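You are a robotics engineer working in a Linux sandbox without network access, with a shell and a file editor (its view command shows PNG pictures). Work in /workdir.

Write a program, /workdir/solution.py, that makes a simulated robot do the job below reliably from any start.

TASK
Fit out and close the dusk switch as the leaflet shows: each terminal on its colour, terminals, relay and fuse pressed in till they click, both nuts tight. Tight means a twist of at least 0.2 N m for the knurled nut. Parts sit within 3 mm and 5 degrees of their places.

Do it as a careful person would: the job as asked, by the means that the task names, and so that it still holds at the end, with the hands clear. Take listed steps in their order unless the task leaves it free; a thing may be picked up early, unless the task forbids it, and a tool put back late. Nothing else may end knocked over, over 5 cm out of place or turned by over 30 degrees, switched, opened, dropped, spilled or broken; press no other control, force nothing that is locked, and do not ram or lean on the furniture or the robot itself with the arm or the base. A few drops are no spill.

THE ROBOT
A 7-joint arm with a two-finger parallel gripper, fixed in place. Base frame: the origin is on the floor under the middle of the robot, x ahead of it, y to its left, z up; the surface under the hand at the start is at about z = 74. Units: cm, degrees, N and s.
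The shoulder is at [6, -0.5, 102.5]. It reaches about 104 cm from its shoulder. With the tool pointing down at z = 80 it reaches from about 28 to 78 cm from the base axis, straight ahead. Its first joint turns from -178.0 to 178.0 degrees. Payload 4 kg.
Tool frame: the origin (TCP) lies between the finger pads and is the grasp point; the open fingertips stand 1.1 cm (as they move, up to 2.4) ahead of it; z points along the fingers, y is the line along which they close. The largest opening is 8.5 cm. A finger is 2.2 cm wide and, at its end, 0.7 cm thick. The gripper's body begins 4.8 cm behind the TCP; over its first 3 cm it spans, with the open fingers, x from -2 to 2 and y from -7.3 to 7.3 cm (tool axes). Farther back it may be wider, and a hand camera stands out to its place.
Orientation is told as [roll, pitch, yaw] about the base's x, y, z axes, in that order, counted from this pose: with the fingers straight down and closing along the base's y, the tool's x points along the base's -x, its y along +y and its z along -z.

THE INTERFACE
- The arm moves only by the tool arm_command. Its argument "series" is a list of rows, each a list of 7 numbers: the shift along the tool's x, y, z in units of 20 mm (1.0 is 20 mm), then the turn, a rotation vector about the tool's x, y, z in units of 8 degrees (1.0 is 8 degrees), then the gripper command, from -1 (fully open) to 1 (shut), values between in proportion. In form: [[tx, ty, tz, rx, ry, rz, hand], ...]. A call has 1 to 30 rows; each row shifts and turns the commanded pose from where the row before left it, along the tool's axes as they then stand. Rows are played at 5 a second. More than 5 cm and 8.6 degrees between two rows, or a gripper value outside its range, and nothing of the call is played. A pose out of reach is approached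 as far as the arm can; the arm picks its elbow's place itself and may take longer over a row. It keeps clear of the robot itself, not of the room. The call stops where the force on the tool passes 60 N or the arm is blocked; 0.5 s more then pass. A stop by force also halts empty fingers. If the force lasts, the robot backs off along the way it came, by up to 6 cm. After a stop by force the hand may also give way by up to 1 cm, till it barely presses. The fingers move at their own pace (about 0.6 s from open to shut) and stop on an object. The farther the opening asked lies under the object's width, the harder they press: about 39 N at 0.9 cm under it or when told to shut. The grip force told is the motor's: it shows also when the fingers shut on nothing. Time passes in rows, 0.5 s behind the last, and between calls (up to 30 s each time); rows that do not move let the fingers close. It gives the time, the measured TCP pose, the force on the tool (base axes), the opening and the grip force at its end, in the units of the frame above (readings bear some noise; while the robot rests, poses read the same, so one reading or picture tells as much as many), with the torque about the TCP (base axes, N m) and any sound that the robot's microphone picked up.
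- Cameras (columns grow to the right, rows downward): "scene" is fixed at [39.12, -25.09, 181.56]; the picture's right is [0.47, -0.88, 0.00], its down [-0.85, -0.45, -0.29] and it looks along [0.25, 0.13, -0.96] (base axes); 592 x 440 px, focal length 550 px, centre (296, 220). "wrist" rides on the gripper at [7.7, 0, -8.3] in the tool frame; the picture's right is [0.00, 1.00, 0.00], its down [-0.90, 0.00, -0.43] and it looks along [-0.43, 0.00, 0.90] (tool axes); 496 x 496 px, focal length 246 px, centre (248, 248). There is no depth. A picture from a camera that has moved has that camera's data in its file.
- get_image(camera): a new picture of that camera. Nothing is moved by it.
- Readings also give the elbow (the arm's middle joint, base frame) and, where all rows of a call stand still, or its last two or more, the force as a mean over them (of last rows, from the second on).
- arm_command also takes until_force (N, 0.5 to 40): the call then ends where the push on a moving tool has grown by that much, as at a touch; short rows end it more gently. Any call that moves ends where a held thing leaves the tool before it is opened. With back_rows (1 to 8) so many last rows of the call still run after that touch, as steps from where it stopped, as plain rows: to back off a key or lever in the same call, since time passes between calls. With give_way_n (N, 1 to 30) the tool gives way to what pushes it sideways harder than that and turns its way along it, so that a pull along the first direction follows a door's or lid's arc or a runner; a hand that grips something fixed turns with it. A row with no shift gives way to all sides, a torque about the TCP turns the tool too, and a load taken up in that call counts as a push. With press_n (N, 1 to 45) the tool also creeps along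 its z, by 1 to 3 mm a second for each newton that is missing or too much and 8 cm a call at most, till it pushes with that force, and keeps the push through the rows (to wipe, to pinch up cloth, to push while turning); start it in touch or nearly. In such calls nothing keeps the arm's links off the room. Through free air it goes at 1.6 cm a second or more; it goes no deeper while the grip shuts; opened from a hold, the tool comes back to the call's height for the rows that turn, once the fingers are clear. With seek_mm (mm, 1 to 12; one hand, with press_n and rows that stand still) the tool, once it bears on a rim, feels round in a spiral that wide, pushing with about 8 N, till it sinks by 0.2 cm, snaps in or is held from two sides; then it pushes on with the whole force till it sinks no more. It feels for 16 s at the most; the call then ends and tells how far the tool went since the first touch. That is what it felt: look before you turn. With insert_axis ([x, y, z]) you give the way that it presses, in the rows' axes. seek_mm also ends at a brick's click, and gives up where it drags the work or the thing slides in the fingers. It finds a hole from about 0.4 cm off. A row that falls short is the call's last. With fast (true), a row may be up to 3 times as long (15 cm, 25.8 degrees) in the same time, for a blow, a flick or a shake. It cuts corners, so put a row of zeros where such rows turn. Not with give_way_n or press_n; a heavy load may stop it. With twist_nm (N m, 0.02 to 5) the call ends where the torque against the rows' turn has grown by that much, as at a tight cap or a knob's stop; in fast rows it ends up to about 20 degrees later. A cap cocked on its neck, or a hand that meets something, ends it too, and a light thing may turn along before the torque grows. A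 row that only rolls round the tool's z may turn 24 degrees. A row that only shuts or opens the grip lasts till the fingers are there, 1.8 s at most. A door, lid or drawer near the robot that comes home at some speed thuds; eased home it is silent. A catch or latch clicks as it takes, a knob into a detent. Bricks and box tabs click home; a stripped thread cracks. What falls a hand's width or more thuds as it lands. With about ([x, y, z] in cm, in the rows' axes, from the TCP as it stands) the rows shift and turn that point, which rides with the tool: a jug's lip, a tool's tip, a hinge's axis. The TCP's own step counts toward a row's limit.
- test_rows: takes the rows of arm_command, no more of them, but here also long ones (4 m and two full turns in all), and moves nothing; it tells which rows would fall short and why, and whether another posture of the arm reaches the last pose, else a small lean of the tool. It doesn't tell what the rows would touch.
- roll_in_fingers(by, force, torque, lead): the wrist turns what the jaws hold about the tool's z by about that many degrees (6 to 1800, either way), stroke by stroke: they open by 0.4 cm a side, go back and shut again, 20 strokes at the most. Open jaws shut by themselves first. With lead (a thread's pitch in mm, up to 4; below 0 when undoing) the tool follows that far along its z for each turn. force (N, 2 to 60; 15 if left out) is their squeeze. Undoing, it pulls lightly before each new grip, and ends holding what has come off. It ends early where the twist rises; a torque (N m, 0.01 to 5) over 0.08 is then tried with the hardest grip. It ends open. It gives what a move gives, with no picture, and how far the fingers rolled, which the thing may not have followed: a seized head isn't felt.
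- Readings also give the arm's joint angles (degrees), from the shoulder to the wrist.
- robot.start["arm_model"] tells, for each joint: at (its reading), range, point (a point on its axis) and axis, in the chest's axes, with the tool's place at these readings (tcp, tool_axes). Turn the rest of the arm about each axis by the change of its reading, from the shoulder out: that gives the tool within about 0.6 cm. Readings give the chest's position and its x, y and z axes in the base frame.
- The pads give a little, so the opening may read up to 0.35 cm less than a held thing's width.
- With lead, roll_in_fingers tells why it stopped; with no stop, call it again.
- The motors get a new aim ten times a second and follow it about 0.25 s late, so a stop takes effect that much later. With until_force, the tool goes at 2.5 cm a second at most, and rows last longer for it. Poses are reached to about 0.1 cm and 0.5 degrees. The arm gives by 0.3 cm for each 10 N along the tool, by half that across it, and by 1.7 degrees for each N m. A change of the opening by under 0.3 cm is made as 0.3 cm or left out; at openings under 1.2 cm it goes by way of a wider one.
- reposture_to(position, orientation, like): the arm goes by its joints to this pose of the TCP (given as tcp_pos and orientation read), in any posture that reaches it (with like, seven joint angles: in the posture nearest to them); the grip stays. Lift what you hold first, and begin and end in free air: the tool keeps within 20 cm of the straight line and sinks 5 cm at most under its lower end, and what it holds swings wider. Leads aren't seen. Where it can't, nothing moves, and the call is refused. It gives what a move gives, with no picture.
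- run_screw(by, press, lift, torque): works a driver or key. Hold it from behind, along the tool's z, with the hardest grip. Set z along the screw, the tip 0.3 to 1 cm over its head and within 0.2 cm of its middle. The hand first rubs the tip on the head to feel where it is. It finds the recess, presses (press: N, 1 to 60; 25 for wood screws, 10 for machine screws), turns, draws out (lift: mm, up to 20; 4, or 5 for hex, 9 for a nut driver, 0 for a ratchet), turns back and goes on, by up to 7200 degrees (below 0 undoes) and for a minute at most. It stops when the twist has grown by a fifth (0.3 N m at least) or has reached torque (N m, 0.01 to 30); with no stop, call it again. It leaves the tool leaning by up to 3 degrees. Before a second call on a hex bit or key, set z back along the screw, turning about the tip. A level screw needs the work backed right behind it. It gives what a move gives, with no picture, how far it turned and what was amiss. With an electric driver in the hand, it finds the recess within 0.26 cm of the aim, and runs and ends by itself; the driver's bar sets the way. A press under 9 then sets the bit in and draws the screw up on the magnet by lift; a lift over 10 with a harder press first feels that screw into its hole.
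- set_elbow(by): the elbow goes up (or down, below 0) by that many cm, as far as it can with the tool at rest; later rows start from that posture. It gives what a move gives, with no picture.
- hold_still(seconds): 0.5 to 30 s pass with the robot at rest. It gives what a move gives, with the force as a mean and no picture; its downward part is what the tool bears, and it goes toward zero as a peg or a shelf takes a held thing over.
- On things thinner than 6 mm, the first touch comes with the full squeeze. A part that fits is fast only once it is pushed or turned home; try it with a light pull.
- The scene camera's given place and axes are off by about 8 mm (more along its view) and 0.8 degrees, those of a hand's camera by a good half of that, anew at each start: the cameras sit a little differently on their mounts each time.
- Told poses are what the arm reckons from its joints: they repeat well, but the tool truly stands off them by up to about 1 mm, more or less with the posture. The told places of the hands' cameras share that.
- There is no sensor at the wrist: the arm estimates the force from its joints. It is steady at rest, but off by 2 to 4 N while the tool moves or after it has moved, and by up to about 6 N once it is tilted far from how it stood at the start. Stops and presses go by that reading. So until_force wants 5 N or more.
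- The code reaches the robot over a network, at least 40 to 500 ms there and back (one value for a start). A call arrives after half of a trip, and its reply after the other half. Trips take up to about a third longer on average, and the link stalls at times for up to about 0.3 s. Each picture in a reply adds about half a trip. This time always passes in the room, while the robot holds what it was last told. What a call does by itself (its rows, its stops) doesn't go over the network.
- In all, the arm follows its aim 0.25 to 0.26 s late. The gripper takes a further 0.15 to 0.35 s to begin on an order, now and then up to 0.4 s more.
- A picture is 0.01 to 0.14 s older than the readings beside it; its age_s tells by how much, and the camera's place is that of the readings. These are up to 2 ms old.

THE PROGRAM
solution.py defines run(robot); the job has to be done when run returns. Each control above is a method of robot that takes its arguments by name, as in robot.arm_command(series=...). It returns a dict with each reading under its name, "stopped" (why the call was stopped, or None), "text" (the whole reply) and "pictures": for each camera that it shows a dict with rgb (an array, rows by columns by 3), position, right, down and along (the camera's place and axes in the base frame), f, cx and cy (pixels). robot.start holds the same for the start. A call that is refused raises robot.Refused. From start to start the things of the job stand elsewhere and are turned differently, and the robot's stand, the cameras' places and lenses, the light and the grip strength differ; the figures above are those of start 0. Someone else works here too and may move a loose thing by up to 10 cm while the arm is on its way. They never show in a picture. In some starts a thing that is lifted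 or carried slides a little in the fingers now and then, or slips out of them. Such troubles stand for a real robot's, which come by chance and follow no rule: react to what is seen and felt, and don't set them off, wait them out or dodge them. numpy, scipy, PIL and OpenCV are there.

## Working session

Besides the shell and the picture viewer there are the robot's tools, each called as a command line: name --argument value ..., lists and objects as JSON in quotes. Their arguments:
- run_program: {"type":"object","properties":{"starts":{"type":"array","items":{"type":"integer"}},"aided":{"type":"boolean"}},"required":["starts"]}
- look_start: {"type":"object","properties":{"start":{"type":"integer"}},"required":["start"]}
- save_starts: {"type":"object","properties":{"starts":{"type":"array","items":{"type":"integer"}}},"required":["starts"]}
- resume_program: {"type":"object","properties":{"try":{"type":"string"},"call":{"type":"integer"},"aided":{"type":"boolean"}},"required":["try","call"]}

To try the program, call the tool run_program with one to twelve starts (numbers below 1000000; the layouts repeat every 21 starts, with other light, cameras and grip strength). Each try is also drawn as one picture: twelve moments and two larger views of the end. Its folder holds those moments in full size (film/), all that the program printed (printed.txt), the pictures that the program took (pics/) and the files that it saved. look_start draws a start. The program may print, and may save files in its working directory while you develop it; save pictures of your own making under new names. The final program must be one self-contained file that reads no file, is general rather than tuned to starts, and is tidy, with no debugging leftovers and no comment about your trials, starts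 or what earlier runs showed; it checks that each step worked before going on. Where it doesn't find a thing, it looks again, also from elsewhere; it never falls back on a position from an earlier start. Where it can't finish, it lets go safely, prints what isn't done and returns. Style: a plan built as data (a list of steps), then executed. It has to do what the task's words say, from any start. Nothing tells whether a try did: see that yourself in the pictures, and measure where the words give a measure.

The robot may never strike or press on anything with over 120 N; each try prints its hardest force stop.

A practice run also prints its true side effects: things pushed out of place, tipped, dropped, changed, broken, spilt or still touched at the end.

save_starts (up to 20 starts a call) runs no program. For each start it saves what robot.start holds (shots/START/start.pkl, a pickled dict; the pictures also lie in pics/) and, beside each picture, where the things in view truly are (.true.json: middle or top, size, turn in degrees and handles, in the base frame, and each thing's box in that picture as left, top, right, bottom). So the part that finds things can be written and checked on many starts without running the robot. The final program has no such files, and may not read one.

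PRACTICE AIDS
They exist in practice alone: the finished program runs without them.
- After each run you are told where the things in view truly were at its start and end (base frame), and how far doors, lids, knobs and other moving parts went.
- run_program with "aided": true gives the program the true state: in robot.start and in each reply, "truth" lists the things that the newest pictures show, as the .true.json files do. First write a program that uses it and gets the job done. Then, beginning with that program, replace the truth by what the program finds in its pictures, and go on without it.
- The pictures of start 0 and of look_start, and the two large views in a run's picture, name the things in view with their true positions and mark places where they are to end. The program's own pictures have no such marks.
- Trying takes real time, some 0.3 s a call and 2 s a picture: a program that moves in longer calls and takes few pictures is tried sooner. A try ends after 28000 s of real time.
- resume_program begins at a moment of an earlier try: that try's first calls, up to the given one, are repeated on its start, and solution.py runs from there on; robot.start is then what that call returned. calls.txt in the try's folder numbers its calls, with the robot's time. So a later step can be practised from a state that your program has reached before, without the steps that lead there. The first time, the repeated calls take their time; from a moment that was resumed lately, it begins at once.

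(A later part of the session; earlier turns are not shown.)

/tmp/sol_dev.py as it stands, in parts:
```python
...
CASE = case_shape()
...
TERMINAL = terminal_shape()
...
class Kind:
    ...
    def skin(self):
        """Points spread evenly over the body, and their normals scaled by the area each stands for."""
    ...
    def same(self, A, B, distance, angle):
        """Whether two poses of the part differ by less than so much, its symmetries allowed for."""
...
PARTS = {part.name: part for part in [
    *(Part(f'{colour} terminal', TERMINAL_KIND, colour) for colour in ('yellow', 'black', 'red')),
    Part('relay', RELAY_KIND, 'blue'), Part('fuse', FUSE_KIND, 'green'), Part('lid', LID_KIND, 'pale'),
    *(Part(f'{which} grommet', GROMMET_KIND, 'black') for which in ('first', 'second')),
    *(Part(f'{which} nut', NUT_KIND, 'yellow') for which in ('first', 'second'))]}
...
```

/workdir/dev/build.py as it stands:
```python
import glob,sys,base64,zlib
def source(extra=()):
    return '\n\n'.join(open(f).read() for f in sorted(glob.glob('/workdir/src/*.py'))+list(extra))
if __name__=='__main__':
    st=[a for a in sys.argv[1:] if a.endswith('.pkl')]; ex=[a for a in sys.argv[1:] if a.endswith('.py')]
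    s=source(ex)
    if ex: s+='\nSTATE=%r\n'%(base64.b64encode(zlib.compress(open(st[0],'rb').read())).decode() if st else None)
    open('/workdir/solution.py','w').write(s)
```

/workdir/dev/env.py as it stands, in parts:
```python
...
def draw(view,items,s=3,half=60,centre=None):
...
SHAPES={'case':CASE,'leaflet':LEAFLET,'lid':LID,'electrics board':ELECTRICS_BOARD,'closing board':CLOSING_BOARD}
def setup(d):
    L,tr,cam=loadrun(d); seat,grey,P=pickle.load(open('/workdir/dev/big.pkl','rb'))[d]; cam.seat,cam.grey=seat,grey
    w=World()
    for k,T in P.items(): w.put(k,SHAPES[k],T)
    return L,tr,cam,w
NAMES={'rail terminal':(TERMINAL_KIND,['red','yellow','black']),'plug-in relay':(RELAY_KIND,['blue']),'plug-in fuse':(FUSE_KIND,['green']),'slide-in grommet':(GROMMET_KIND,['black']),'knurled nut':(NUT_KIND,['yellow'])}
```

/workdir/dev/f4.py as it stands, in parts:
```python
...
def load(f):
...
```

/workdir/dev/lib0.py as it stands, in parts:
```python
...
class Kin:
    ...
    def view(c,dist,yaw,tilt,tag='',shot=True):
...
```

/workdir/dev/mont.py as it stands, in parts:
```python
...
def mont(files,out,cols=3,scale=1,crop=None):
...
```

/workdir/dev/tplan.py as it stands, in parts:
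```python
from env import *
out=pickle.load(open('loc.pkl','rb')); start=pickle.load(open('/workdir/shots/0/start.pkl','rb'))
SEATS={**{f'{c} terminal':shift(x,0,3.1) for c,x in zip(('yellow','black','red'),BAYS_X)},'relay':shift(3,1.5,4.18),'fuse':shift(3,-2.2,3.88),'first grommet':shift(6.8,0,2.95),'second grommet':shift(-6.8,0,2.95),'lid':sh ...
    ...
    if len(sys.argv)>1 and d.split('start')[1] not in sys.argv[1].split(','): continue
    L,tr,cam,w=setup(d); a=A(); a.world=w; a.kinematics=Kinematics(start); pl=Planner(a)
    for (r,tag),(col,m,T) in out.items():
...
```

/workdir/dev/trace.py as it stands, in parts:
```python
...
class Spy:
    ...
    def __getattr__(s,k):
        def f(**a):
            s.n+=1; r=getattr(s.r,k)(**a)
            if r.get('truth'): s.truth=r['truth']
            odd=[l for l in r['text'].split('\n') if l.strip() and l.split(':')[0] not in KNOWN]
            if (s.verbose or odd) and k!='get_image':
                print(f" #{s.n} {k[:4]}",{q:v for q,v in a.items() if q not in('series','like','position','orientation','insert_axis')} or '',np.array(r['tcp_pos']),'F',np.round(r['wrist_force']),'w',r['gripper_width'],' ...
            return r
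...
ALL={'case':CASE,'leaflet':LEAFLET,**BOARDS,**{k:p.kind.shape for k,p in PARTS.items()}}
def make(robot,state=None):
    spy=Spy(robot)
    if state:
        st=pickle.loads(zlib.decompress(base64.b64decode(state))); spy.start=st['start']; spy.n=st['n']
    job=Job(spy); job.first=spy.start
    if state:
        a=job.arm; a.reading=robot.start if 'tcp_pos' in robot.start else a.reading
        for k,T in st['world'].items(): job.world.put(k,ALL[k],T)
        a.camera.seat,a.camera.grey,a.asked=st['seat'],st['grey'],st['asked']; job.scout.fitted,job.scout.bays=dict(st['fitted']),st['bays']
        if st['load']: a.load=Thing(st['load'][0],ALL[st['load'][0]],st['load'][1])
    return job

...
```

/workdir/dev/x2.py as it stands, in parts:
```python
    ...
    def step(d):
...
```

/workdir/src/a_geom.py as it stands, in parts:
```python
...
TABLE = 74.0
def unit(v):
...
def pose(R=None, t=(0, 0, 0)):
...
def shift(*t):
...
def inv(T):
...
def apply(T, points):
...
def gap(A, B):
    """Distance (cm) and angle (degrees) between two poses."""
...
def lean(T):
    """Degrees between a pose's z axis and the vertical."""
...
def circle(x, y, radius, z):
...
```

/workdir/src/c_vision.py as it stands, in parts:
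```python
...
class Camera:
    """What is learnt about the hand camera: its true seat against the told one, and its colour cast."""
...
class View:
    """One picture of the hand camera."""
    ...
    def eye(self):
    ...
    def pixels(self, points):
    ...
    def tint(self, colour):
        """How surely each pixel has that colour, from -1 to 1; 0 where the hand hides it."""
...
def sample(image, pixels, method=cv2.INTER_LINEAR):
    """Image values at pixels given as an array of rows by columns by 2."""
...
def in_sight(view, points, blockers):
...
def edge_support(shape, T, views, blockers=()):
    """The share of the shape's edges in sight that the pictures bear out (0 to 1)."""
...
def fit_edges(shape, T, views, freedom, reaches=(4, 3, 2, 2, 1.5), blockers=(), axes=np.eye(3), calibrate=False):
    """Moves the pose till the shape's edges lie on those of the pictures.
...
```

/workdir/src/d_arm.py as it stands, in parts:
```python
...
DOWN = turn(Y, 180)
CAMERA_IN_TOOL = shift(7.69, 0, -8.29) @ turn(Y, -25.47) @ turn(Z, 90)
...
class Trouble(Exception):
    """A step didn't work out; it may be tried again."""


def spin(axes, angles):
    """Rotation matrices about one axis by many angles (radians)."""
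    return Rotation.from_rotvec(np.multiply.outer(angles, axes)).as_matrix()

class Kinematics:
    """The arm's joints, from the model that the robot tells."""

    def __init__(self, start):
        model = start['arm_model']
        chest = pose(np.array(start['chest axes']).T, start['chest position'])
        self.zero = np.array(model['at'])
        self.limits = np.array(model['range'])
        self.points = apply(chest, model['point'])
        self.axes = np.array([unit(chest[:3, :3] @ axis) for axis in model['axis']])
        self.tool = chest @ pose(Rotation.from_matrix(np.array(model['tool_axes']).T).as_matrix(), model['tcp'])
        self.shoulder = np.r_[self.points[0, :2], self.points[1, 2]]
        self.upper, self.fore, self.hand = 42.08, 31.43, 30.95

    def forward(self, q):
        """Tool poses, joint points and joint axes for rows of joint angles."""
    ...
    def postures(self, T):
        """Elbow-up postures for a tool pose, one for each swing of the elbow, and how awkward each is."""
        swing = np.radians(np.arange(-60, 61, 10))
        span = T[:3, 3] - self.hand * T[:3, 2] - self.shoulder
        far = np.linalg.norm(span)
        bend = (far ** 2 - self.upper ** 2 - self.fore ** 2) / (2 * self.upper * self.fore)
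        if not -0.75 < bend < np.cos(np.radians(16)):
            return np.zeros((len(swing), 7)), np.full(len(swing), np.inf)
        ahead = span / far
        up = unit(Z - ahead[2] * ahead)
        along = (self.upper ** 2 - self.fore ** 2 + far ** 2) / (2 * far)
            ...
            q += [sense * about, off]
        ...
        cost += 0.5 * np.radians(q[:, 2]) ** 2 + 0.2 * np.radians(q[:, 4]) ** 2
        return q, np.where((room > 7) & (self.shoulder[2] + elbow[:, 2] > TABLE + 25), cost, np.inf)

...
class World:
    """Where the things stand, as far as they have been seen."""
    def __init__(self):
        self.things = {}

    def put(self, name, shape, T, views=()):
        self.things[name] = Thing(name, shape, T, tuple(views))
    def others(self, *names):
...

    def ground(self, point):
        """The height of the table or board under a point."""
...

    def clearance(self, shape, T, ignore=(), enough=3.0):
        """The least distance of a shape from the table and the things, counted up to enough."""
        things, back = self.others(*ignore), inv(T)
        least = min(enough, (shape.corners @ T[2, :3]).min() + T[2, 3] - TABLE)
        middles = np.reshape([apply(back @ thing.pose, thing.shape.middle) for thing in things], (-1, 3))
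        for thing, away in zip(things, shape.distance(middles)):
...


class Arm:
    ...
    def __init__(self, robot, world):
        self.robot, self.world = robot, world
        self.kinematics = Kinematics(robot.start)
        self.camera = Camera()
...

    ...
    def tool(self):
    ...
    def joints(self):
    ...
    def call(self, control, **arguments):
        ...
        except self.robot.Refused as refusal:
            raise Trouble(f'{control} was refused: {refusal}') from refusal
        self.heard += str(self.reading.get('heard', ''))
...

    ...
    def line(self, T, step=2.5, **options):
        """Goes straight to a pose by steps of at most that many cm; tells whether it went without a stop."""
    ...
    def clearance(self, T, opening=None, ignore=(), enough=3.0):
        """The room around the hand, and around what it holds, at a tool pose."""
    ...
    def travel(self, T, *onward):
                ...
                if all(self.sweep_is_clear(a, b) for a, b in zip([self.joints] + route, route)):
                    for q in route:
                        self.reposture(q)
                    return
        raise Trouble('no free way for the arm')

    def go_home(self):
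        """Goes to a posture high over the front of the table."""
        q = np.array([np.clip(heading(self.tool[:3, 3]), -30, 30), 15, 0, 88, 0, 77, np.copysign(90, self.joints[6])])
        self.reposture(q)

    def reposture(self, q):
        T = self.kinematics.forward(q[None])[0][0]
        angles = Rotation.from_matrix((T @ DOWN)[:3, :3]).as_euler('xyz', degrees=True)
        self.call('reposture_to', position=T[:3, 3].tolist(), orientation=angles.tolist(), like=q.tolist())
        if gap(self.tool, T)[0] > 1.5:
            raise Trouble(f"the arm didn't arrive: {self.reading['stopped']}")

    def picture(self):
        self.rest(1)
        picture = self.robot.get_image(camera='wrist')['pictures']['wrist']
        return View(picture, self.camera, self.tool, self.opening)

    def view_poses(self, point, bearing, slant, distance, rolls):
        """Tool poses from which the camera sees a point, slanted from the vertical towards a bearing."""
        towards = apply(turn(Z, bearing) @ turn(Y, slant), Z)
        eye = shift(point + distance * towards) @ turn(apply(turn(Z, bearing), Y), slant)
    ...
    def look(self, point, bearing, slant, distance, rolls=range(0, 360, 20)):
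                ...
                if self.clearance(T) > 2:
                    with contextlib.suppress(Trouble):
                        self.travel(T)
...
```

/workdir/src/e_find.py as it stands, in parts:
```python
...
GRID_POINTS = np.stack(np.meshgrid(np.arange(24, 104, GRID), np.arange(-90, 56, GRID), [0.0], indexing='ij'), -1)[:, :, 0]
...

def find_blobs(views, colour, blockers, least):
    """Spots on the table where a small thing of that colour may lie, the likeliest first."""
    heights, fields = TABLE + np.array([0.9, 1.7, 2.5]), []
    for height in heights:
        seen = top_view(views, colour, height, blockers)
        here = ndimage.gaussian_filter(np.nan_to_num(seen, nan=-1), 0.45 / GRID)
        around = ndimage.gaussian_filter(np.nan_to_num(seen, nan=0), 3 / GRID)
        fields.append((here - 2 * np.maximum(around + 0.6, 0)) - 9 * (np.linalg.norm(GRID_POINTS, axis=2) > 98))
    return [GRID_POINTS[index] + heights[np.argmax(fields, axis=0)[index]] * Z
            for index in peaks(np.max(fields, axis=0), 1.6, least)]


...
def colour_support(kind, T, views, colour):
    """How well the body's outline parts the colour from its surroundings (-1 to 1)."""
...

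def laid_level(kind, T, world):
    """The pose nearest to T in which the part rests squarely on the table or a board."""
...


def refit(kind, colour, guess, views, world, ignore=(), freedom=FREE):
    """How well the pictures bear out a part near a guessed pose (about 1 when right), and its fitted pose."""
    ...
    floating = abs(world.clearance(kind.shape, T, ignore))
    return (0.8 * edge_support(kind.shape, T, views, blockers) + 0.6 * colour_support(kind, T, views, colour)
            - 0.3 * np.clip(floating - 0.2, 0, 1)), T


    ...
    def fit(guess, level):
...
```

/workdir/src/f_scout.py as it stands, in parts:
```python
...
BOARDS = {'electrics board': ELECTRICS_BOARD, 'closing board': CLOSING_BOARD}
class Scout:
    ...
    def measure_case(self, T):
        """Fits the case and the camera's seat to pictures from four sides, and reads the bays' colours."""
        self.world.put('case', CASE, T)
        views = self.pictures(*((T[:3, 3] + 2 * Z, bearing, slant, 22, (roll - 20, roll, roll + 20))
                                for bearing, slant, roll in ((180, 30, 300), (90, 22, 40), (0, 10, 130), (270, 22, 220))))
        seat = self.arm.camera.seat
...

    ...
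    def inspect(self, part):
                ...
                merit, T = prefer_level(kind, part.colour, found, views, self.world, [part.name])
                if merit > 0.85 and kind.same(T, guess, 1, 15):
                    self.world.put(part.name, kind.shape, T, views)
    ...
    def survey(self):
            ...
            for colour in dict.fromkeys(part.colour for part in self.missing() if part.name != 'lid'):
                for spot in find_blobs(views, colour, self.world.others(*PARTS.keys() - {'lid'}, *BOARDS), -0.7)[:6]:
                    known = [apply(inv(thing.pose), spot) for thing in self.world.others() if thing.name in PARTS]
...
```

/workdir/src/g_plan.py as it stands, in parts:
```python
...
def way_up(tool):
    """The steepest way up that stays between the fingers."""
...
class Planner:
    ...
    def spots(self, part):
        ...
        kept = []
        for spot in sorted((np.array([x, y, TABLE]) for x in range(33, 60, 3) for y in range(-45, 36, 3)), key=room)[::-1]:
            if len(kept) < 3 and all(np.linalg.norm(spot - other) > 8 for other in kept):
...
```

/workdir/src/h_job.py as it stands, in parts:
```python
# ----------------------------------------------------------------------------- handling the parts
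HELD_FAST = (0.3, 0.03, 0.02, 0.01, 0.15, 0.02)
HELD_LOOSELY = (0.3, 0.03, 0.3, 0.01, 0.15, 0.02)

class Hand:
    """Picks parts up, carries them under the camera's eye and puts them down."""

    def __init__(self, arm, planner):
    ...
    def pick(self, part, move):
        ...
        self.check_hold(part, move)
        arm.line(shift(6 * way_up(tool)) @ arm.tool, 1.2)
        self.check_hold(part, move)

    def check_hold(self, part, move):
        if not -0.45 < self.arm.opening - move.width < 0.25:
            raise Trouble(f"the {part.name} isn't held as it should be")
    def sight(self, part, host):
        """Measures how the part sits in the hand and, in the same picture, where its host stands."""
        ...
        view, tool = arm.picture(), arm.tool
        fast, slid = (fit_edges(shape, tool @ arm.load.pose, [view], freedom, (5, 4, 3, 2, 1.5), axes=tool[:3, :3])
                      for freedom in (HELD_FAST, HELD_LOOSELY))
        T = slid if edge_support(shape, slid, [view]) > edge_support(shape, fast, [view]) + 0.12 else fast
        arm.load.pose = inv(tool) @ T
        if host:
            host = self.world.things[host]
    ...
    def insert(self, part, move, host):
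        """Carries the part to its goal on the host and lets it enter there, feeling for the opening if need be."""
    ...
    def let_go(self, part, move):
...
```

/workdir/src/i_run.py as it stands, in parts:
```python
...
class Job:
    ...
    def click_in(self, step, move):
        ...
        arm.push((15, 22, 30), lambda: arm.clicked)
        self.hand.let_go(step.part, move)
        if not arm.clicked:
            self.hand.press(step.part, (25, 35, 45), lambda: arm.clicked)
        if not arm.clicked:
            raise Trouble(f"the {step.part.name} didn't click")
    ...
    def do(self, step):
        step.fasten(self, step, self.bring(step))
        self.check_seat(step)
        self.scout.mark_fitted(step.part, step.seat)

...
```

View /tmp/m.png

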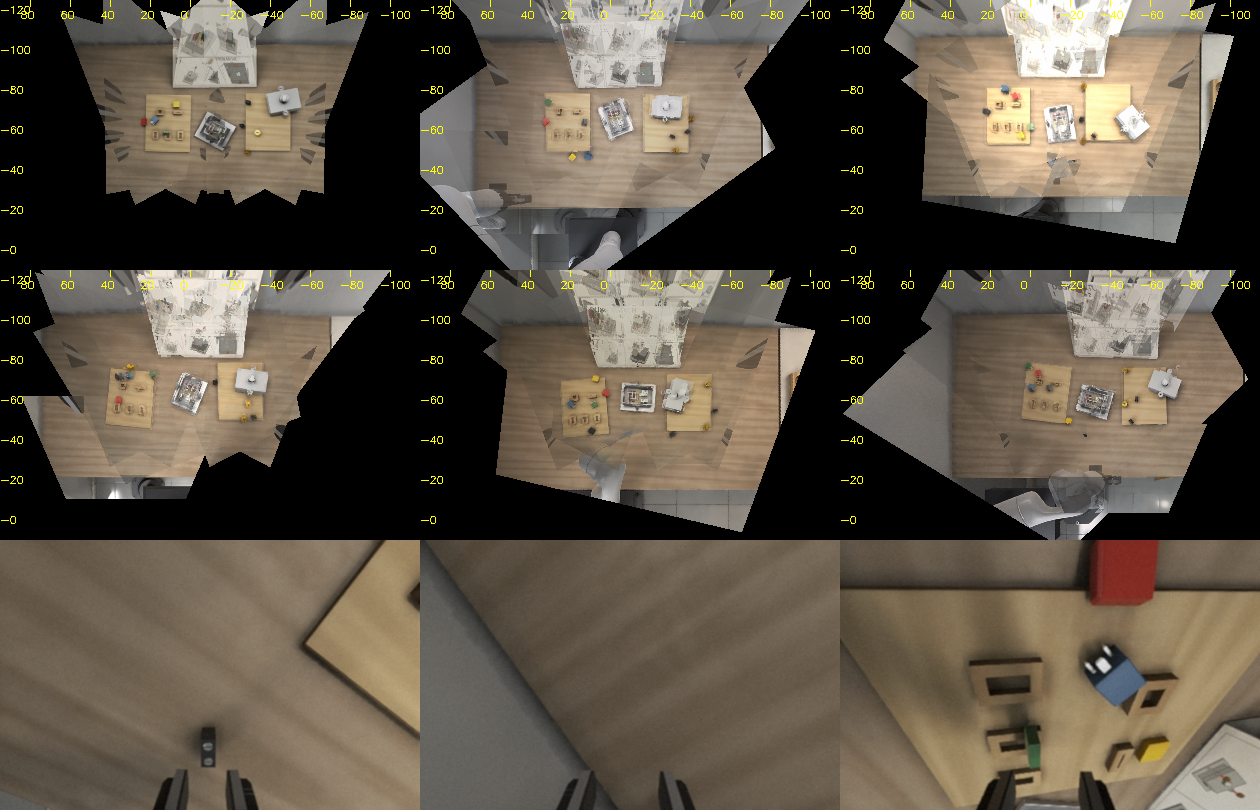

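```bash
cd /workdir && python3 - <<'EOF'
def sub(p,*pairs):
    p='/workdir/'+p; s=open(p).read()
    for a,b in zip(pairs[::2],pairs[1::2]):
        assert s.count(a)==1,(p,a,s.count(a)); s=s.replace(a,b)
    open(p,'w').write(s)
open('/workdir/dev/ed.py','w').write('''def sub(p,*pairs):
    p='/workdir/'+p; s=open(p).read()
    for a,b in zip(pairs[::2],pairs[1::2]):
        assert s.count(a)==1,(p,a,s.count(a)); s=s.replace(a,b)
    open(p,'w').write(s)
def between(p,a,b,new):
    p='/workdir/'+p; s=open(p).read(); assert s.count(a)==1,(a,s.count(a)); i=s.index(a); j=s.index(b,i+1) if b else len(s)
    open(p,'w').write(s[:i]+new+s[j:])
''')
sub('src/d_arm.py',
'''    """A step didn't work out; it may be tried again."""
''','''    """A step didn't work out; it may be tried again."""


class NoWay(Trouble):
    """The arm has no free way to a pose; nothing was moved."""
''',
"    def __init__(self, start):\n        model","    def __init__(self, start, world):\n        self.world = world\n        model",
"        return q, np.where((room > 7) & (self.shoulder[2] + elbow[:, 2] > TABLE + 25), cost, np.inf)",
"        elbow += self.shoulder\n        return q, np.where((room > 7) & (elbow[:, 2] > TABLE + 25) & (self.world.off_walls(elbow) > 10), cost, np.inf)",
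"        self.things = {}\n","        self.things = {}\n        self.middle = None\n",
"    def ground(self",'''    def off_walls(self, points):
        """How far points are from what may stand behind and beside the table, in whose middle the case is."""
        if self.middle is None:
            return np.full(points.shape[:-1], np.inf)
        off = points - self.middle
        return np.minimum(36 - off[..., 0], 65 - np.abs(off[..., 1]))

    def at_work(self, points):
        """Which points are on the part of the table where things of the job can be."""
        off = points - self.middle
        return (np.abs(off[..., 0] + 6) < 32) & (np.abs(off[..., 1]) < 50) & (np.linalg.norm(points[..., :2], axis=-1) < 98)

    def over_case(self, point):
        return bool((np.abs(apply(inv(self.things['case'].pose), point))[:2] < (8, 7)).all())

    def ground(self''',
'''        """The least distance of a shape from the table and the things, counted up to enough."""''','''        """The least distance of a shape from the table, the walls and the things, counted up to enough."""''',
"        least = min(enough, (shape.corners @ T[2, :3]).min() + T[2, 3] - TABLE)\n",
"        corners = apply(T, shape.corners)\n        least = min(enough, corners[:, 2].min() - TABLE, self.off_walls(corners).min())\n",
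"Kinematics(robot.start)","Kinematics(robot.start, world)",
"        raise Trouble('no free way for the arm')","        raise NoWay('there is no free way for the arm')",
"with contextlib.suppress(Trouble):","with contextlib.suppress(NoWay):",
"raise Trouble(f'{control} was refused: {refusal}')","raise NoWay(f'{control} was refused: {refusal}')",
"15, 0, 88, 0, 77, np.copysign(90, self.joints[6])])\n        self.reposture(q)","15, 0, 88, 0, 77, self.joints[6]])\n        self.reposture(q)",
"        if gap(self.tool, T)[0] > 1.5:\n","        if self.reading['stopped'] or gap(self.tool, T)[0] > 1.5:\n",
)
sub('src/f_scout.py',
"        self.world.put('case', CASE, T)\n        views =","        self.world.put('case', CASE, T)\n        self.world.middle = T[:3, 3]\n        views =",
"find_blobs(views, colour, self.world.others(*PARTS.keys() - {'lid'}, *BOARDS), -0.7)[:6]","find_blobs(views, colour, self.world)[:6]")
sub('src/e_find.py',
"def find_blobs(views, colour, blockers, least):","def find_blobs(views, colour, world):",
"    heights, fields = TABLE + np.array([0.9, 1.7, 2.5]), []\n","    heights, fields = TABLE + np.array([0.9, 1.7, 2.5]), []\n    blockers = [thing for thing in world.others() if thing.name in ('case', 'lid', 'leaflet')]\n",
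"- 9 * (np.linalg.norm(GRID_POINTS, axis=2) > 98))","- 9 * ~world.at_work(GRID_POINTS))",
"1.6, least)]","1.6, -0.7)]",
"def laid_level(",'''def skin_support(kind, T, views, colour, blockers):
    """How much of the colour the pictures show on that part of the body which nothing hides (-1 to 1)."""
    points, normals = apply(T, kind.skin[0]), kind.skin[1] @ T[:3, :3].T
    tints = [sample(view.tint(colour), view.pixels(points)[None])[0] for view in views]
    areas = [np.maximum(normals @ unit(view.eye - T[:3, 3]), 0) * in_sight(view, points, blockers) for view in views]
    return np.vdot(tints, areas) / max(np.sum(areas), 1)


def laid_level(''',
'''    return (0.8 * edge_support(kind.shape, T, views, blockers) + 0.6 * colour_support(kind, T, views, colour)
            - 0.3 * np.clip(floating - 0.2, 0, 1)), T''',
'''    if world.over_case(T[:3, 3]):
        coloured = 0.45 * skin_support(kind, T, views, colour, blockers)
    else:
        coloured = 0.6 * colour_support(kind, T, views, colour)
    return 0.8 * edge_support(kind.shape, T, views, blockers) + coloured - 0.3 * np.clip(floating - 0.2, 0, 1), T''')
sub('src/g_plan.py',
"        for spot in sorted((np.array([x, y, TABLE]) for x in range(33, 60, 3) for y in range(-45, 36, 3)), key=room)[::-1]:",
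"        for spot in sorted((np.array([x, self.world.middle[1] + y, TABLE]) for x in range(33, 60, 3) for y in range(-36, 37, 3)), key=room)[::-1]:")
sub('dev/trace.py',"        for k,T in st['world'].items(): job.world.put(k,ALL[k],T)\n","        for k,T in st['world'].items(): job.world.put(k,ALL[k],T)\n        job.world.middle=st['world']['case'][:3,3]\n",
"KNOWN={","KNOWN={'stops so far','hardest press of base, trunk or arm so far',")
sub('dev/env.py',"    return L,tr,cam,w","    w.middle=P['case'][:3,3]\n    return L,tr,cam,w")
sub('dev/tplan.py',"Kinematics(start)","Kinematics(start,w)")
open('/workdir/dev/env.py','a').write('''
def pic(f,cam,opening=2.4):
    p=json.load(open(f[:-4]+'.json')); p['rgb']=cv2.imread(f)[...,::-1].copy()
    T=pose(Rotation.from_matrix(np.array([p['right'],p['down'],p['along']]).T).as_matrix(),p['position'])
    return View(p,cam,T@inv(CAMERA_IN_TOOL),opening)
def state(f):
    st=pickle.load(open(f,'rb')); cam=Camera(); cam.seat,cam.grey=st['seat'],st['grey']; w=World()
    for k,T in st['world'].items(): w.put(k,{**SHAPES,**{k:p.kind.shape for k,p in PARTS.items()}}[k],T)
    w.middle=st['world']['case'][:3,3]; return st,cam,w
''')
EOF
cd dev && cat > t_.py <<'EOF'
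from env import *
st,cam,w=state('../runs/007_start0/state_131.pkl')
V=[pic(f'../runs/013_start0/pics/{n}_wrist.png',cam) for n in (240,243,247,251)]
P=PARTS['black terminal']; del w.things[P.name]; G=w.things['case'].pose@shift(-2.1,0,3.1)
for k in (2,3,4):
  for dz in(0,.4):
    m,T=refit(P.kind,'black',shift(0,0,dz)@G,V[:k],w); B=[w.things['case']]
    print(k,'%.2f'%m,(inv(G)@T)[:3,3],'%.1f'%lean(T),'e%.2f s%.2f c%.2f'%(edge_support(TERMINAL,T,V[:k],B),skin_support(P.kind,T,V[:k],'black',B),colour_support(P.kind,T,V[:k],'black')))
mont([draw(v,[(TERMINAL,T)],3,50) for v in V],'/tmp/m.png',4)
EOF
python3 t_.py
```

```text
2 0.88 [ 0.07 -0.05 -0.  ] 2.1 e0.79 s0.56 c0.31
2 0.76 [ 0.09 -0.07  0.17] 0.9 e0.63 s0.57 c0.30
3 0.89 [ 0.04 -0.04 -0.01] 1.1 e0.75 s0.65 c0.31
3 0.89 [ 0.04 -0.04 -0.01] 1.1 e0.75 s0.65 c0.32
4 0.87 [ 0.05 -0.04 -0.  ] 1.4 e0.76 s0.58 c0.27
4 0.87 [ 0.05 -0.04 -0.  ] 1.4 e0.76 s0.58 c0.27
```

View /tmp/m.png

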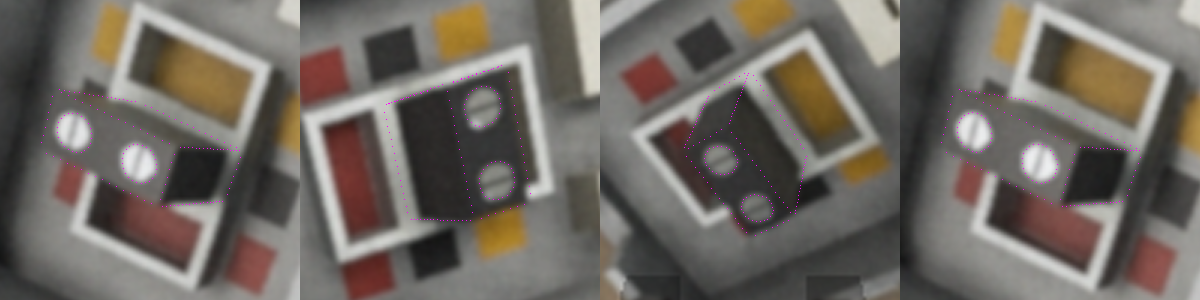

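```bash
cd /workdir && python3 - <<'EOF'
import sys; sys.path.insert(0,'dev'); from ed import *
sub('src/f_scout.py',"if merit > 0.85 and kind.same(T, guess, 1, 15):","if merit > (0.7 if self.world.over_case(middle) else 0.85) and kind.same(T, guess, 1, 15):")
EOF
python3 dev/build.py dev/trace.py dev/x1.py runs/007_start0/state_131.pkl && python3 -c "import solution"
```

```text
(no output)
```

resume_program --try "007_start0" --call 131 --aided true

```text
start 0: the program ran to its end; ended at 671 s after 244 calls; force stops 0; side effects: ds term yellow is still touched; picture: runs/014_start0/film.png
truly, at the start (base frame, cm): dusk switch case middle [59.5, -12.5, 78.0], turned -118.0 degrees; slide-in grommet middle [62.0, -26.2, 75.2], turned -175.0 degrees; slide-in grommet middle [72.8, -29.3, 75.9], turned -15.0 degrees; sensor lid middle [72.8, -45.7, 77.6], turned 102.0 degrees; rail terminal middle [63.9, 22.9, 75.2], turned 89.0 degrees; rail terminal middle [73.4, 11.9, 75.5], turned -27.0 degrees; rail terminal middle [72.1, 7.4, 75.5], turned 88.0 degrees; plug-in relay middle [64.3, 17.7, 76.0], turned 46.0 degrees; plug-in fuse middle [58.7, 12.3, 76.5], turned -91.0 degrees; knurled nut middle [49.1, -28.7, 75.1], turned -100.0 degrees; knurled nut middle [58.5, -33.9, 75.6], turned 85.0 degrees
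truly, at the end (base frame, cm): dusk switch case middle [59.5, -12.5, 78.0], turned -118.0 degrees; slide-in grommet middle [62.0, -26.2, 75.2], turned -175.0 degrees; slide-in grommet middle [72.8, -29.3, 75.9], turned -15.0 degrees; sensor lid middle [72.8, -45.7, 77.6], turned 102.0 degrees; rail terminal middle [61.2, -9.1, 77.1], turned -118.0 degrees; rail terminal middle [60.5, -10.6, 77.1], turned -118.0 degrees; rail terminal middle [41.9, 20.9, 102.6], turned 146.0 degrees; plug-in relay middle [64.3, 17.7, 76.0], turned 46.0 degrees; plug-in fuse middle [58.7, 12.3, 76.5], turned -91.0 degrees; knurled nut middle [49.1, -28.7, 75.1], turned -100.0 degrees; knurled nut middle [58.5, -33.9, 75.6], turned 85.0 degrees; electrics board middle [63.5, 11.1, 75.0], turned -91.0 degrees
k terminal m0.88/2 d[ 0.   -0.01  0.04] lean0.0 incase[-2.1  -0.02  3.16] yaw0.2 true[ 0.12 -0.05 -0.08] tilt0
== black terminal #216 clock 419 cpu 3
#223 inspect red terminal m1.12/2 d[-0.07 -0.    0.01] lean90.0  true[ 0.1  -0.06  0.02] tilt90
plan red terminal at[63.8  22.96 75.18] lean90 w3.0/4.2/4.2 tilt 30>0 goal[ 36.   -27.42  74.6 ] lean90  1s
#237 sight red terminal d[-0.05 -0.01  0.  ] ry-0.3 e0.84 true[ 0.12 -0.08 -0.02] tilt90/90
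#250 inspect red terminal m1.18/2 d[ 0.05 -0.04 -0.03] lean90.0  true[ 0.01 -0.02 -0.02] tilt90
plan red terminal at[ 36.09 -27.48  74.62] lean90 w2.6/3.8/3.8 tilt 25>65 goal[39.   23.58 75.5 ] lean0  1s
#270 sight red terminal d[-0.04 -0.01 -0.  ] ry0.9 e0.85 true[ 0.02 -0.04  0.01] tilt0/1
#284 inspect red terminal m1.17/2 d[-0.01  0.03 -0.15] lean0.0  true[ 0.02 -0.09 -0.05] tilt0
plan red terminal at[38.98 23.59 75.55] lean0 w2.6/3.8/3.8 tilt 0>0 goal[61.2  -9.06 77.12] lean0 FINAL 1s
#297 sight red terminal d[ 0.01 -0.    0.  ] ry2.7 e0.64 true[ 0.03 -0.08 -0.12] tilt0/3 host d[-0.01 -0.05  0.  ] 0.0
#303 sight red terminal d[-0.02  0.    0.  ] ry-0.0 e0.73 true[ 0.06 -0.08 -0.02] tilt3/0 host d[0.01 0.01 0.01] -0.1
  goal tool [61.54 -8.45 79.05]
 #308 arm_ {'until_force': 8} [61.6  -8.39 79.21] F [1. 2. 3.] w 2.6 
 #309 arm_ {'press_n': 15} [61.61 -8.38 79.18] F [-4.  3. 15.] w 2.6 
 #310 arm_ {'press_n': 22} [61.59 -8.4  79.11] F [-7.  2. 21.] w 2.6 heard: snap
 #311 arm_  [61.65 -8.38 79.11] F [ 0.  0. -1.] w 3.77 
 #312 arm_  [61.56 -8.36 83.27] F [ 1.  2. -4.] w 3.79 
#320 inspect red terminal m0.80/2 d[-0.03 -0.05 -0.03] lean0.0 incase[-3.82  0.02  3.13] yaw1.1 true[-0.03 -0.   -0.06] tilt0
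== red terminal #320 clock 585 cpu 6
#326 inspect yellow terminal m1.08/2 d[ 0.01 -0.01  0.01] lean90.0  true[ 0.01 -0.03 -0.06] tilt90
plan yellow terminal at[72.09  7.43 75.56] lean90 w3.0/4.2/4.2 tilt 0>0 goal[39.   23.58 74.6 ] lean90  1s
#342 sight yellow terminal d[-0.03  0.   -0.  ] ry-0.8 e0.83 true[ 0.03 -0.02 -0.04] tilt90/90
#355 inspect yellow terminal m1.14/2 d[-0.03  0.02  0.04] lean90.0  true[ 0.   -0.03 -0.09] tilt90
plan yellow terminal at[39.   23.63 74.69] lean90 w2.6/3.8/3.8 tilt 25>65 goal[39.   23.58 75.5 ] lean0  1s
Trouble: reposture_to was refused: it found no way there; nothing moved
Trouble: reposture_to was refused: it found no way there; nothing moved
Trouble: reposture_to was refused: it found no way there; nothing moved
GAVE UP yellow terminal
fitted 2 calls 375 clock 671.0 cpu 8.983446877
```

```bash
cd /workdir; tail -14 runs/014_start0/calls.txt | cut -c1-330; head -c 1500 runs/014_start0/printed.txt | cut -c1-170; python3 -c "
import pickle; s=pickle.load(open('shots/0/start.pkl','rb')); print(s['arm_model']['range'])"
```

```text
358 650.4 s arm_command
359 651.3 s arm_command
360 651.5 s get_image
361 654.4 s arm_command
362 655.3 s arm_command
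363 656.3 s arm_command
364 657.2 s arm_command
365 658.1 s arm_command
366 660.0 s arm_command
367 661.7 s arm_command
368 663.9 s arm_command
369 665.4 s arm_command
370 666.9 s arm_command
371 671.0 s reposture_to
#137 inspect black terminal m1.04/2 d[ 0.07 -0.03  0.  ] lean90.0  true[-0.02 -0.04 -0.03] tilt90
plan black terminal at[73.42 11.94 75.53] lean90 w2.6/3.8/3.8 tilt 25>65 goal[39.   23.58 75.5 ] lean0  1s
#154 sight black terminal d[-0.01 -0.01  0.  ] ry1.2 e0.89 true[ 0.03  0.04 -0.06] tilt0/1
 #159 arm_ {'until_force': 7} [40.23 21.66 76.6 ] F [-0.  1.  2.] w 2.6 stopped in row 7: the force on the tool changed by as much as was asked
#168 inspect black terminal m1.00/2 d[-0.01  0.07 -0.07] lean0.0  true[ 0.03 -0.02 -0.02] tilt0
plan black terminal at[39.07 23.62 75.52] lean0 w1.2/2.4/2.4 tilt 0>0 goal[ 60.44 -10.57  77.18] lean0 FINAL 0s
#182 sight black terminal d[-0.12 -0.    0.  ] ry0.5 e0.70 true[ 0.09 -0.12 -0.06] tilt0/0 host d[-0.04 -0.02 -0.04] -0.0
#188 sight black terminal d[ 0.19 -0.    0.  ] ry4.9 e0.51 true[-0.11 -0.01 -0.08] tilt1/5 host d[-0.02  0.02 -0.01] 0.0
#194 sight black terminal d[-0.19 -0.02  0.  ] ry-5.3 e0.70 true[ 0.14 -0.1  -0.08] tilt6/5 host d[ 0.02 -0.    0.02] -0.0
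#200 sight black terminal d[-0.01 -0.01  0.  ] ry-0.1 e0.75 true[ 0.07 -0.07  0.03] tilt0/0 host d[ 0.01  0.01 -0.03] 0.0
  goal tool [ 60.47 -10.65  79.16]
 #205 arm_ {'until_force': 8} [ 60.45 -10.63  79.33] F [-3.  1.  2.] w 1.2 
 #206 arm_ {'press_n': 15} [ 60.44 -10.63  79.31] F [-8.  1. 14.] w 1.2 
 #207 arm_ {'press_n': 22} [ 60.45 -10.63  79.18] F [-11.   2.  21.] w 1.2 heard: snap
 #208 arm_  [ 60.45 -10.62  79.18] F [-0.  1. -1.] w 2.39 
 #209 arm_  [ 60.53 -10.59  83.54]
[[-175.0, 175.0], [-126.0, 126.0], [-175.0, 175.0], [2.0, 145.0], [-175.0, 175.0], [-117.0, 117.0], [-175.0, 175.0]]
```

```bash
cd /workdir && python3 - <<'EOF'
import sys; sys.path.insert(0,'dev'); from ed import *
sub('src/d_arm.py','''                    for q in route:
                        self.reposture(q)
                    return
''','''                    with contextlib.suppress(NoWay):
                        for q in route:
                            self.reposture(q)
                        return
''')
between('src/h_job.py',"HELD_FAST =","\n\nclass Hand",'''# Ways to fit a held part: the handicap of each, its freedom in the tool's axes and how far it looks for edges.
HELD_FITS = ((0, (0.1, 0.03, 0.02, 0.01, 0.04, 0.02), (2, 1.5, 1.5)),
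             (0.04, (0.3, 0.03, 0.02, 0.01, 0.15, 0.02), (5, 4, 3, 2, 1.5)),
             (0.14, (0.3, 0.03, 0.3, 0.01, 0.15, 0.02), (5, 4, 3, 2, 1.5)),
             (0.14, (0.5, 0.03, 0.5, 0.01, 0.3, 0.02), (12, 9, 7, 5, 4, 3, 2, 1.5)))
''')
between('src/h_job.py',"        fast, slid =","        arm.load.pose = inv(tool) @ T\n",'''        fits = [(handicap, fit_edges(shape, tool @ arm.load.pose, [view], freedom, reaches, axes=tool[:3, :3]))
                for handicap, freedom, reaches in HELD_FITS]
        _, T = max(fits, key=lambda fit: edge_support(shape, fit[1], [view]) - fit[0])
''')
sub('src/h_job.py','''        arm.line(shift(6 * way_up(tool)) @ arm.tool, 1.2)
        self.check_hold(part, move)
''','''        arm.line(shift(6 * way_up(tool)) @ arm.tool, 1.2)
        self.check_hold(part, move)
        if move.final:
            self.sight(part, None)
''')
sub('dev/trace.py',"            s.n+=1; r=getattr(s.r,k)(**a)\n",'''            try: r=getattr(s.r,k)(**a)
            except s.Refused as e:
                print(' REFUSED',k,e,'from',np.round(s.last['joint angles']),np.round(s.last['tcp_pos']),'to',np.round(a.get('like',0)),np.round(a.get('position',0))); raise
            s.n+=1; s.last=r
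''')
EOF
python3 dev/build.py dev/trace.py dev/x1.py runs/014_start0/state_320.pkl && python3 -c "import solution"; sed -n 318,322p runs/014_start0/calls.txt
```

```text
318 583.8 s reposture_to
319 584.7 s arm_command
320 585.0 s get_image
321 587.0 s reposture_to
322 587.9 s arm_command
```

resume_program --try "014_start0" --call 320 --aided true

```text
start 0: the program ran to its end; ended at 1040 s after 252 calls; force stops 0; side effects: none; picture: runs/015_start0/film.png
truly, at the start (base frame, cm): dusk switch case middle [59.5, -12.5, 78.0], turned -118.0 degrees; slide-in grommet middle [62.0, -26.2, 75.2], turned -175.0 degrees; slide-in grommet middle [72.8, -29.3, 75.9], turned -15.0 degrees; sensor lid middle [72.8, -45.7, 77.6], turned 102.0 degrees; rail terminal middle [63.9, 22.9, 75.2], turned 89.0 degrees; rail terminal middle [73.4, 11.9, 75.5], turned -27.0 degrees; rail terminal middle [72.1, 7.4, 75.5], turned 88.0 degrees; plug-in relay middle [64.3, 17.7, 76.0], turned 46.0 degrees; plug-in fuse middle [58.7, 12.3, 76.5], turned -91.0 degrees; knurled nut middle [49.1, -28.7, 75.1], turned -100.0 degrees; knurled nut middle [58.5, -33.9, 75.6], turned 85.0 degrees
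truly, at the end (base frame, cm): dusk switch case middle [59.5, -12.5, 78.0], turned -118.0 degrees; slide-in grommet middle [62.0, -26.2, 75.2], turned -175.0 degrees; slide-in grommet middle [72.8, -29.3, 75.9], turned -15.0 degrees; sensor lid middle [72.8, -45.7, 77.6], turned 102.0 degrees; rail terminal middle [61.3, -9.1, 77.1], turned -118.0 degrees; rail terminal middle [60.5, -10.6, 77.1], turned -118.0 degrees; rail terminal middle [59.7, -12.1, 77.1], turned 62.0 degrees; plug-in relay middle [64.3, 17.7, 76.0], turned 46.0 degrees; plug-in fuse middle [58.7, 12.3, 76.5], turned -91.0 degrees; knurled nut middle [49.1, -28.7, 75.1], turned -100.0 degrees; knurled nut middle [58.5, -33.9, 75.6], turned 85.0 degrees; closing board middle [64.0, -39.0, 74.4], turned -90.0 degrees
o it found no way there; nothing moved from [ 38.   1.  27. 127. -33.  50. -84.] [32. 19. 97.] to [-17.  63. -22.  97. -35.  67. 148.] [40. 22. 81.]
 REFUSED reposture_to it found no way there; nothing moved from [ 38.   1.  27. 127. -33.  50. -84.] [32. 19. 97.] to [-19.  54. -24. 102. -36.  71. 145.] [38. 21. 88.]
 REFUSED reposture_to it found no way there; nothing moved from [ 38.   1.  27. 127. -33.  50. -84.] [32. 19. 97.] to [-26.  41. -25. 111. -36.  76. 145.] [33. 18. 95.]
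 #373 repo  [37.8  15.09 99.48] F [-0.  2. -1.] w 1.6 heard: thud / stopped: the held thing left the tool; the commanded pose is now the measured one
Trouble: the arm didn't arrive: the held thing left the tool; the commanded pose is now the measured one
#402 inspect yellow terminal m1.04/2 d[-0.01 -0.02 -0.09] lean90.0  true[ 0.07 -0.06  0.  ] tilt90
plan yellow terminal at[46.43 -2.14 74.6 ] lean90 w3.0/4.2/4.2 tilt 0>0 goal[39.   23.54 74.6 ] lean90  1s
#417 sight yellow terminal d[-0.02 -0.    0.  ] ry0.1 e0.92 true[ 0.08 -0.05 -0.01] tilt90/90
#429 inspect yellow terminal m1.00/2 d[0.04 0.02 0.03] lean90.0  true[ 0.04 -0.08 -0.06] tilt90
plan yellow terminal at[39.06 23.58 74.66] lean90 w2.6/3.8/3.8 tilt 25>65 goal[39.   23.54 75.5 ] lean0  1s
#444 sight yellow terminal d[-0.03  0.   -0.  ] ry1.0 e0.74 true[ 0.04  0.02 -0.04] tilt0/1
#458 inspect yellow terminal m1.10/2 d[ 0.01  0.05 -0.01] lean0.0  true[ 0.02 -0.07 -0.04] tilt0
plan yellow terminal at[38.98 23.57 75.54] lean0 w2.6/3.8/3.8 tilt 0>0 goal[ 59.61 -12.11  77.13] lean0 FINAL 1s
#470 sight yellow terminal d[-0.03 -0.01  0.  ] ry-1.0 e0.83 true[ 0.08 -0.   -0.05] tilt0/1
#474 sight yellow terminal d[ 0.01 -0.    0.  ] ry1.1 e0.67 true[-0.02 -0.05 -0.1 ] tilt1/1 host d[0.04 0.04 0.01] 0.0
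#480 sight yellow terminal d[-0.02  0.01  0.  ] ry1.0 e0.70 true[ 0.01 -0.14 -0.04] tilt0/1 host d[ 0.01  0.02 -0.01] -0.0
  goal tool [ 59.33 -12.64  80.15]
 #485 arm_ {'until_force': 8} [ 59.34 -12.68  80.28] F [-1.  3.  5.] w 2.6 
 #486 arm_ {'press_n': 15} [ 59.34 -12.68  80.26] F [-5.  4. 15.] w 2.6 
 #487 arm_ {'press_n': 22} [ 59.35 -12.66  80.16] F [-8.  4. 23.] w 2.6 heard: snap
 #488 arm_  [ 59.35 -12.66  80.16] F [ 0.  3. -0.] w 3.79 
 #489 arm_  [ 59.36 -12.67  84.41] F [ 0.  3. -3.] w 3.79 
#512 inspect yellow terminal GONE from [ 59.68 -12.05  77.15]
Trouble: the yellow terminal isn't in its place
Trouble: the yellow terminal isn't where it was
GAVE UP yellow terminal
fitted 2 calls 564 clock 1039.7 cpu 26.271953783
```

```bash
cd /workdir; grep -n "REFUSED" runs/015_start0/printed.txt | sed 's/REFUSED reposture_to it found no way there; nothing moved//' | head -12; cd dev; cat > t_.py <<'EOF'
from env import *
st,cam,w=state('../runs/014_start0/state_320.pkl')
F=sorted(glob.glob('../runs/015_start0/pics/*wrist.png')); P=PARTS['yellow terminal']; del w.things[P.name]; G=w.things['case'].pose@shift(-.4,0,3.1)
V=[v for v in (pic(f,cam,3.8) for f in F) if abs(np.linalg.norm(v.eye-G[:3,3])-17)<1.2 and v.eye[2]<94.5 and np.linalg.norm(v.pixels(G[:3,3])-248)<150][-7:]
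B=[w.things[k] for k in('case','black terminal','red terminal')]
for k in (2,3,4,7):
    m,T=refit(P.kind,'yellow',G,V[:k],w)
    print(k,'%.2f'%m,(inv(G)@T)[:3,3],'%.1f'%lean(T),'e%.2f s%.2f c%.2f'%(edge_support(TERMINAL,T,V[:k],B),skin_support(P.kind,T,V[:k],'yellow',B),colour_support(P.kind,T,V[:k],'yellow')),w.clearance(TERMINAL,T))
mont([draw(v,[(TERMINAL,T)],2,50) for v in V],'/tmp/m.png',7)
EOF
python3 t_.py
```

```text
7:  from [ 30.  29.  18. 126. -65.  36. -50.] [39. 23. 83.] to [-19.  54. -24. 102. -36.  71. 145.] [38. 21. 88.]
8:  from [ 30.  29.  18. 126. -65.  36. -50.] [39. 23. 83.] to [-26.  41. -25. 111. -36.  76. 145.] [33. 18. 95.]
9:  from [ 35.  18.  24. 125. -49.  43. -67.] [37. 22. 90.] to [-17.  63. -22.  97. -35.  67. 148.] [40. 22. 81.]
10:  from [ 35.  18.  24. 125. -49.  43. -67.] [37. 22. 90.] to [-19.  54. -24. 102. -36.  71. 145.] [38. 21. 88.]
11:  from [ 35.  18.  24. 125. -49.  43. -67.] [37. 22. 90.] to [-26.  41. -25. 111. -36.  76. 145.] [33. 18. 95.]
12:  from [ 38.   1.  27. 127. -33.  50. -84.] [32. 19. 97.] to [-17.  63. -22.  97. -35.  67. 148.] [40. 22. 81.]
13:  from [ 38.   1.  27. 127. -33.  50. -84.] [32. 19. 97.] to [-19.  54. -24. 102. -36.  71. 145.] [38. 21. 88.]
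14:  from [ 38.   1.  27. 127. -33.  50. -84.] [32. 19. 97.] to [-26.  41. -25. 111. -36.  76. 145.] [33. 18. 95.]
2 0.52 [-0.04  0.01  0.07] 2.0 e0.50 s0.27 c0.43 -0.022693643898282545
3 0.58 [-0.03 -0.04  0.05] 1.7 e0.57 s0.27 c0.40 -0.008032616813832938
4 0.60 [-0.04 -0.03  0.04] 0.8 e0.59 s0.30 c0.42 -0.002869264800908322
7 0.63 [-0.03 -0.03  0.04] 1.3 e0.64 s0.26 c0.43 -0.006555980290890773
```

View /tmp/m.png

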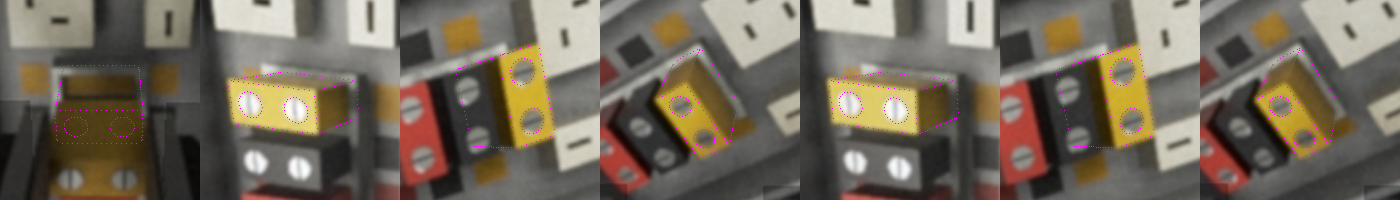

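```bash
cd /workdir/dev; cat >> t_.py <<'EOF'
print([ 'e%.2f s%.2f'%(edge_support(TERMINAL,T,[v],B),skin_support(P.kind,T,[v],'yellow',B)) for v in V])
for k in (3,4):
    m,T=refit(P.kind,'yellow',G,V[1:k],w); print(m,(inv(G)@T)[:3,3],lean(T))
ims=[]
for v in V[1:4]:
    c=np.round(v.pixels(T[:3,3])).astype(int); t=v.tint('yellow')[c[1]-50:c[1]+50,c[0]-50:c[0]+50]
    im=cv2.resize(np.dstack([(t+1)*127]*3).astype('u1'),None,fx=3,fy=3,interpolation=0)
    p=apply(T,P.kind.skin[0]); n=P.kind.skin[1]@T[:3,:3].T
    for u in v.pixels(p[in_sight(v,p,B)&(n@(v.eye-T[:3,3])>0)]): cv2.circle(im,tuple(((u-c+50.5)*3).astype(int)),2,(255,0,0),-1)
    ims.append(im)
mont(ims,'/tmp/m.png',7)
EOF
python3 t_.py | tail -3
```

```text
['e0.16 s0.45', 'e0.71 s0.02', 'e0.79 s0.34', 'e0.63 s0.36', 'e0.66 s-0.04', 'e0.83 s0.32', 'e0.67 s0.35']
0.6677300943584443 [-0.03 -0.04  0.05] 1.6715115645367693
0.6720956922336374 [-0.04 -0.03  0.03] 0.7894677765103204
```

View /tmp/m.png

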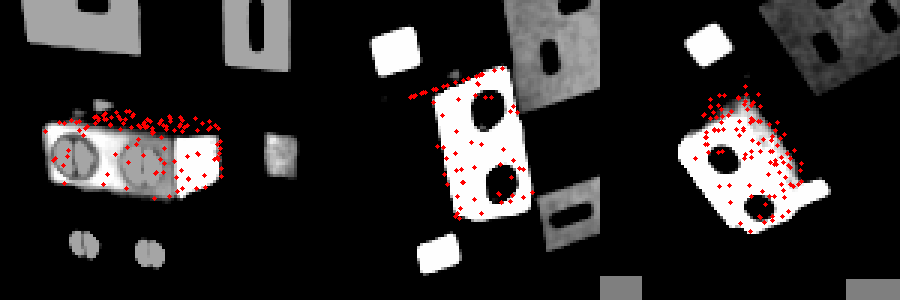

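```bash
cd /workdir && python3 - <<'EOF'
import sys; sys.path.insert(0,'dev'); from ed import *
sub('src/e_find.py',"coloured = 0.45 * skin_support(kind, T, views, colour, blockers)","coloured = min(0.35, 0.25 + 0.5 * skin_support(kind, T, views, colour, blockers))")
sub('src/f_scout.py',"(0.7 if self","(0.72 if self")
between('src/d_arm.py',"    def reposture(self, q):","    def picture(",'''    def reposture(self, q):
        """Turns the joints to a posture; a long way that the robot refuses is gone in halves."""
        T = self.kinematics.forward(q[None])[0][0]
        angles = Rotation.from_matrix((T @ DOWN)[:3, :3]).as_euler('xyz', degrees=True)
        try:
            self.call('reposture_to', position=T[:3, 3].tolist(), orientation=angles.tolist(), like=q.tolist())
        except NoWay:
            if np.abs(q - self.joints).max() < 60:
                raise
            self.reposture((q + self.joints) / 2)
            self.reposture(q)
        if self.reading['stopped'] or gap(self.tool, T)[0] > 1.5:
            raise Trouble(f"the arm didn't arrive: {self.reading['stopped']}")

''')
sub('src/i_run.py','''        self.hand.let_go(step.part, move)

    def screw_on''','''        self.hand.let_go(step.part, move)
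        self.check_seat(step)

    def screw_on''','''        self.hand.let_go(step.part, move)

    def check_seat''','''        self.hand.let_go(step.part, move)
        self.check_seat(step)

    def check_seat''',"        self.check_seat(step)\n        self.scout.mark_fitted","        self.scout.mark_fitted")
EOF
python3 dev/build.py dev/trace.py dev/x1.py runs/014_start0/state_320.pkl && python3 -c "import solution"
```

```text
(no output)
```

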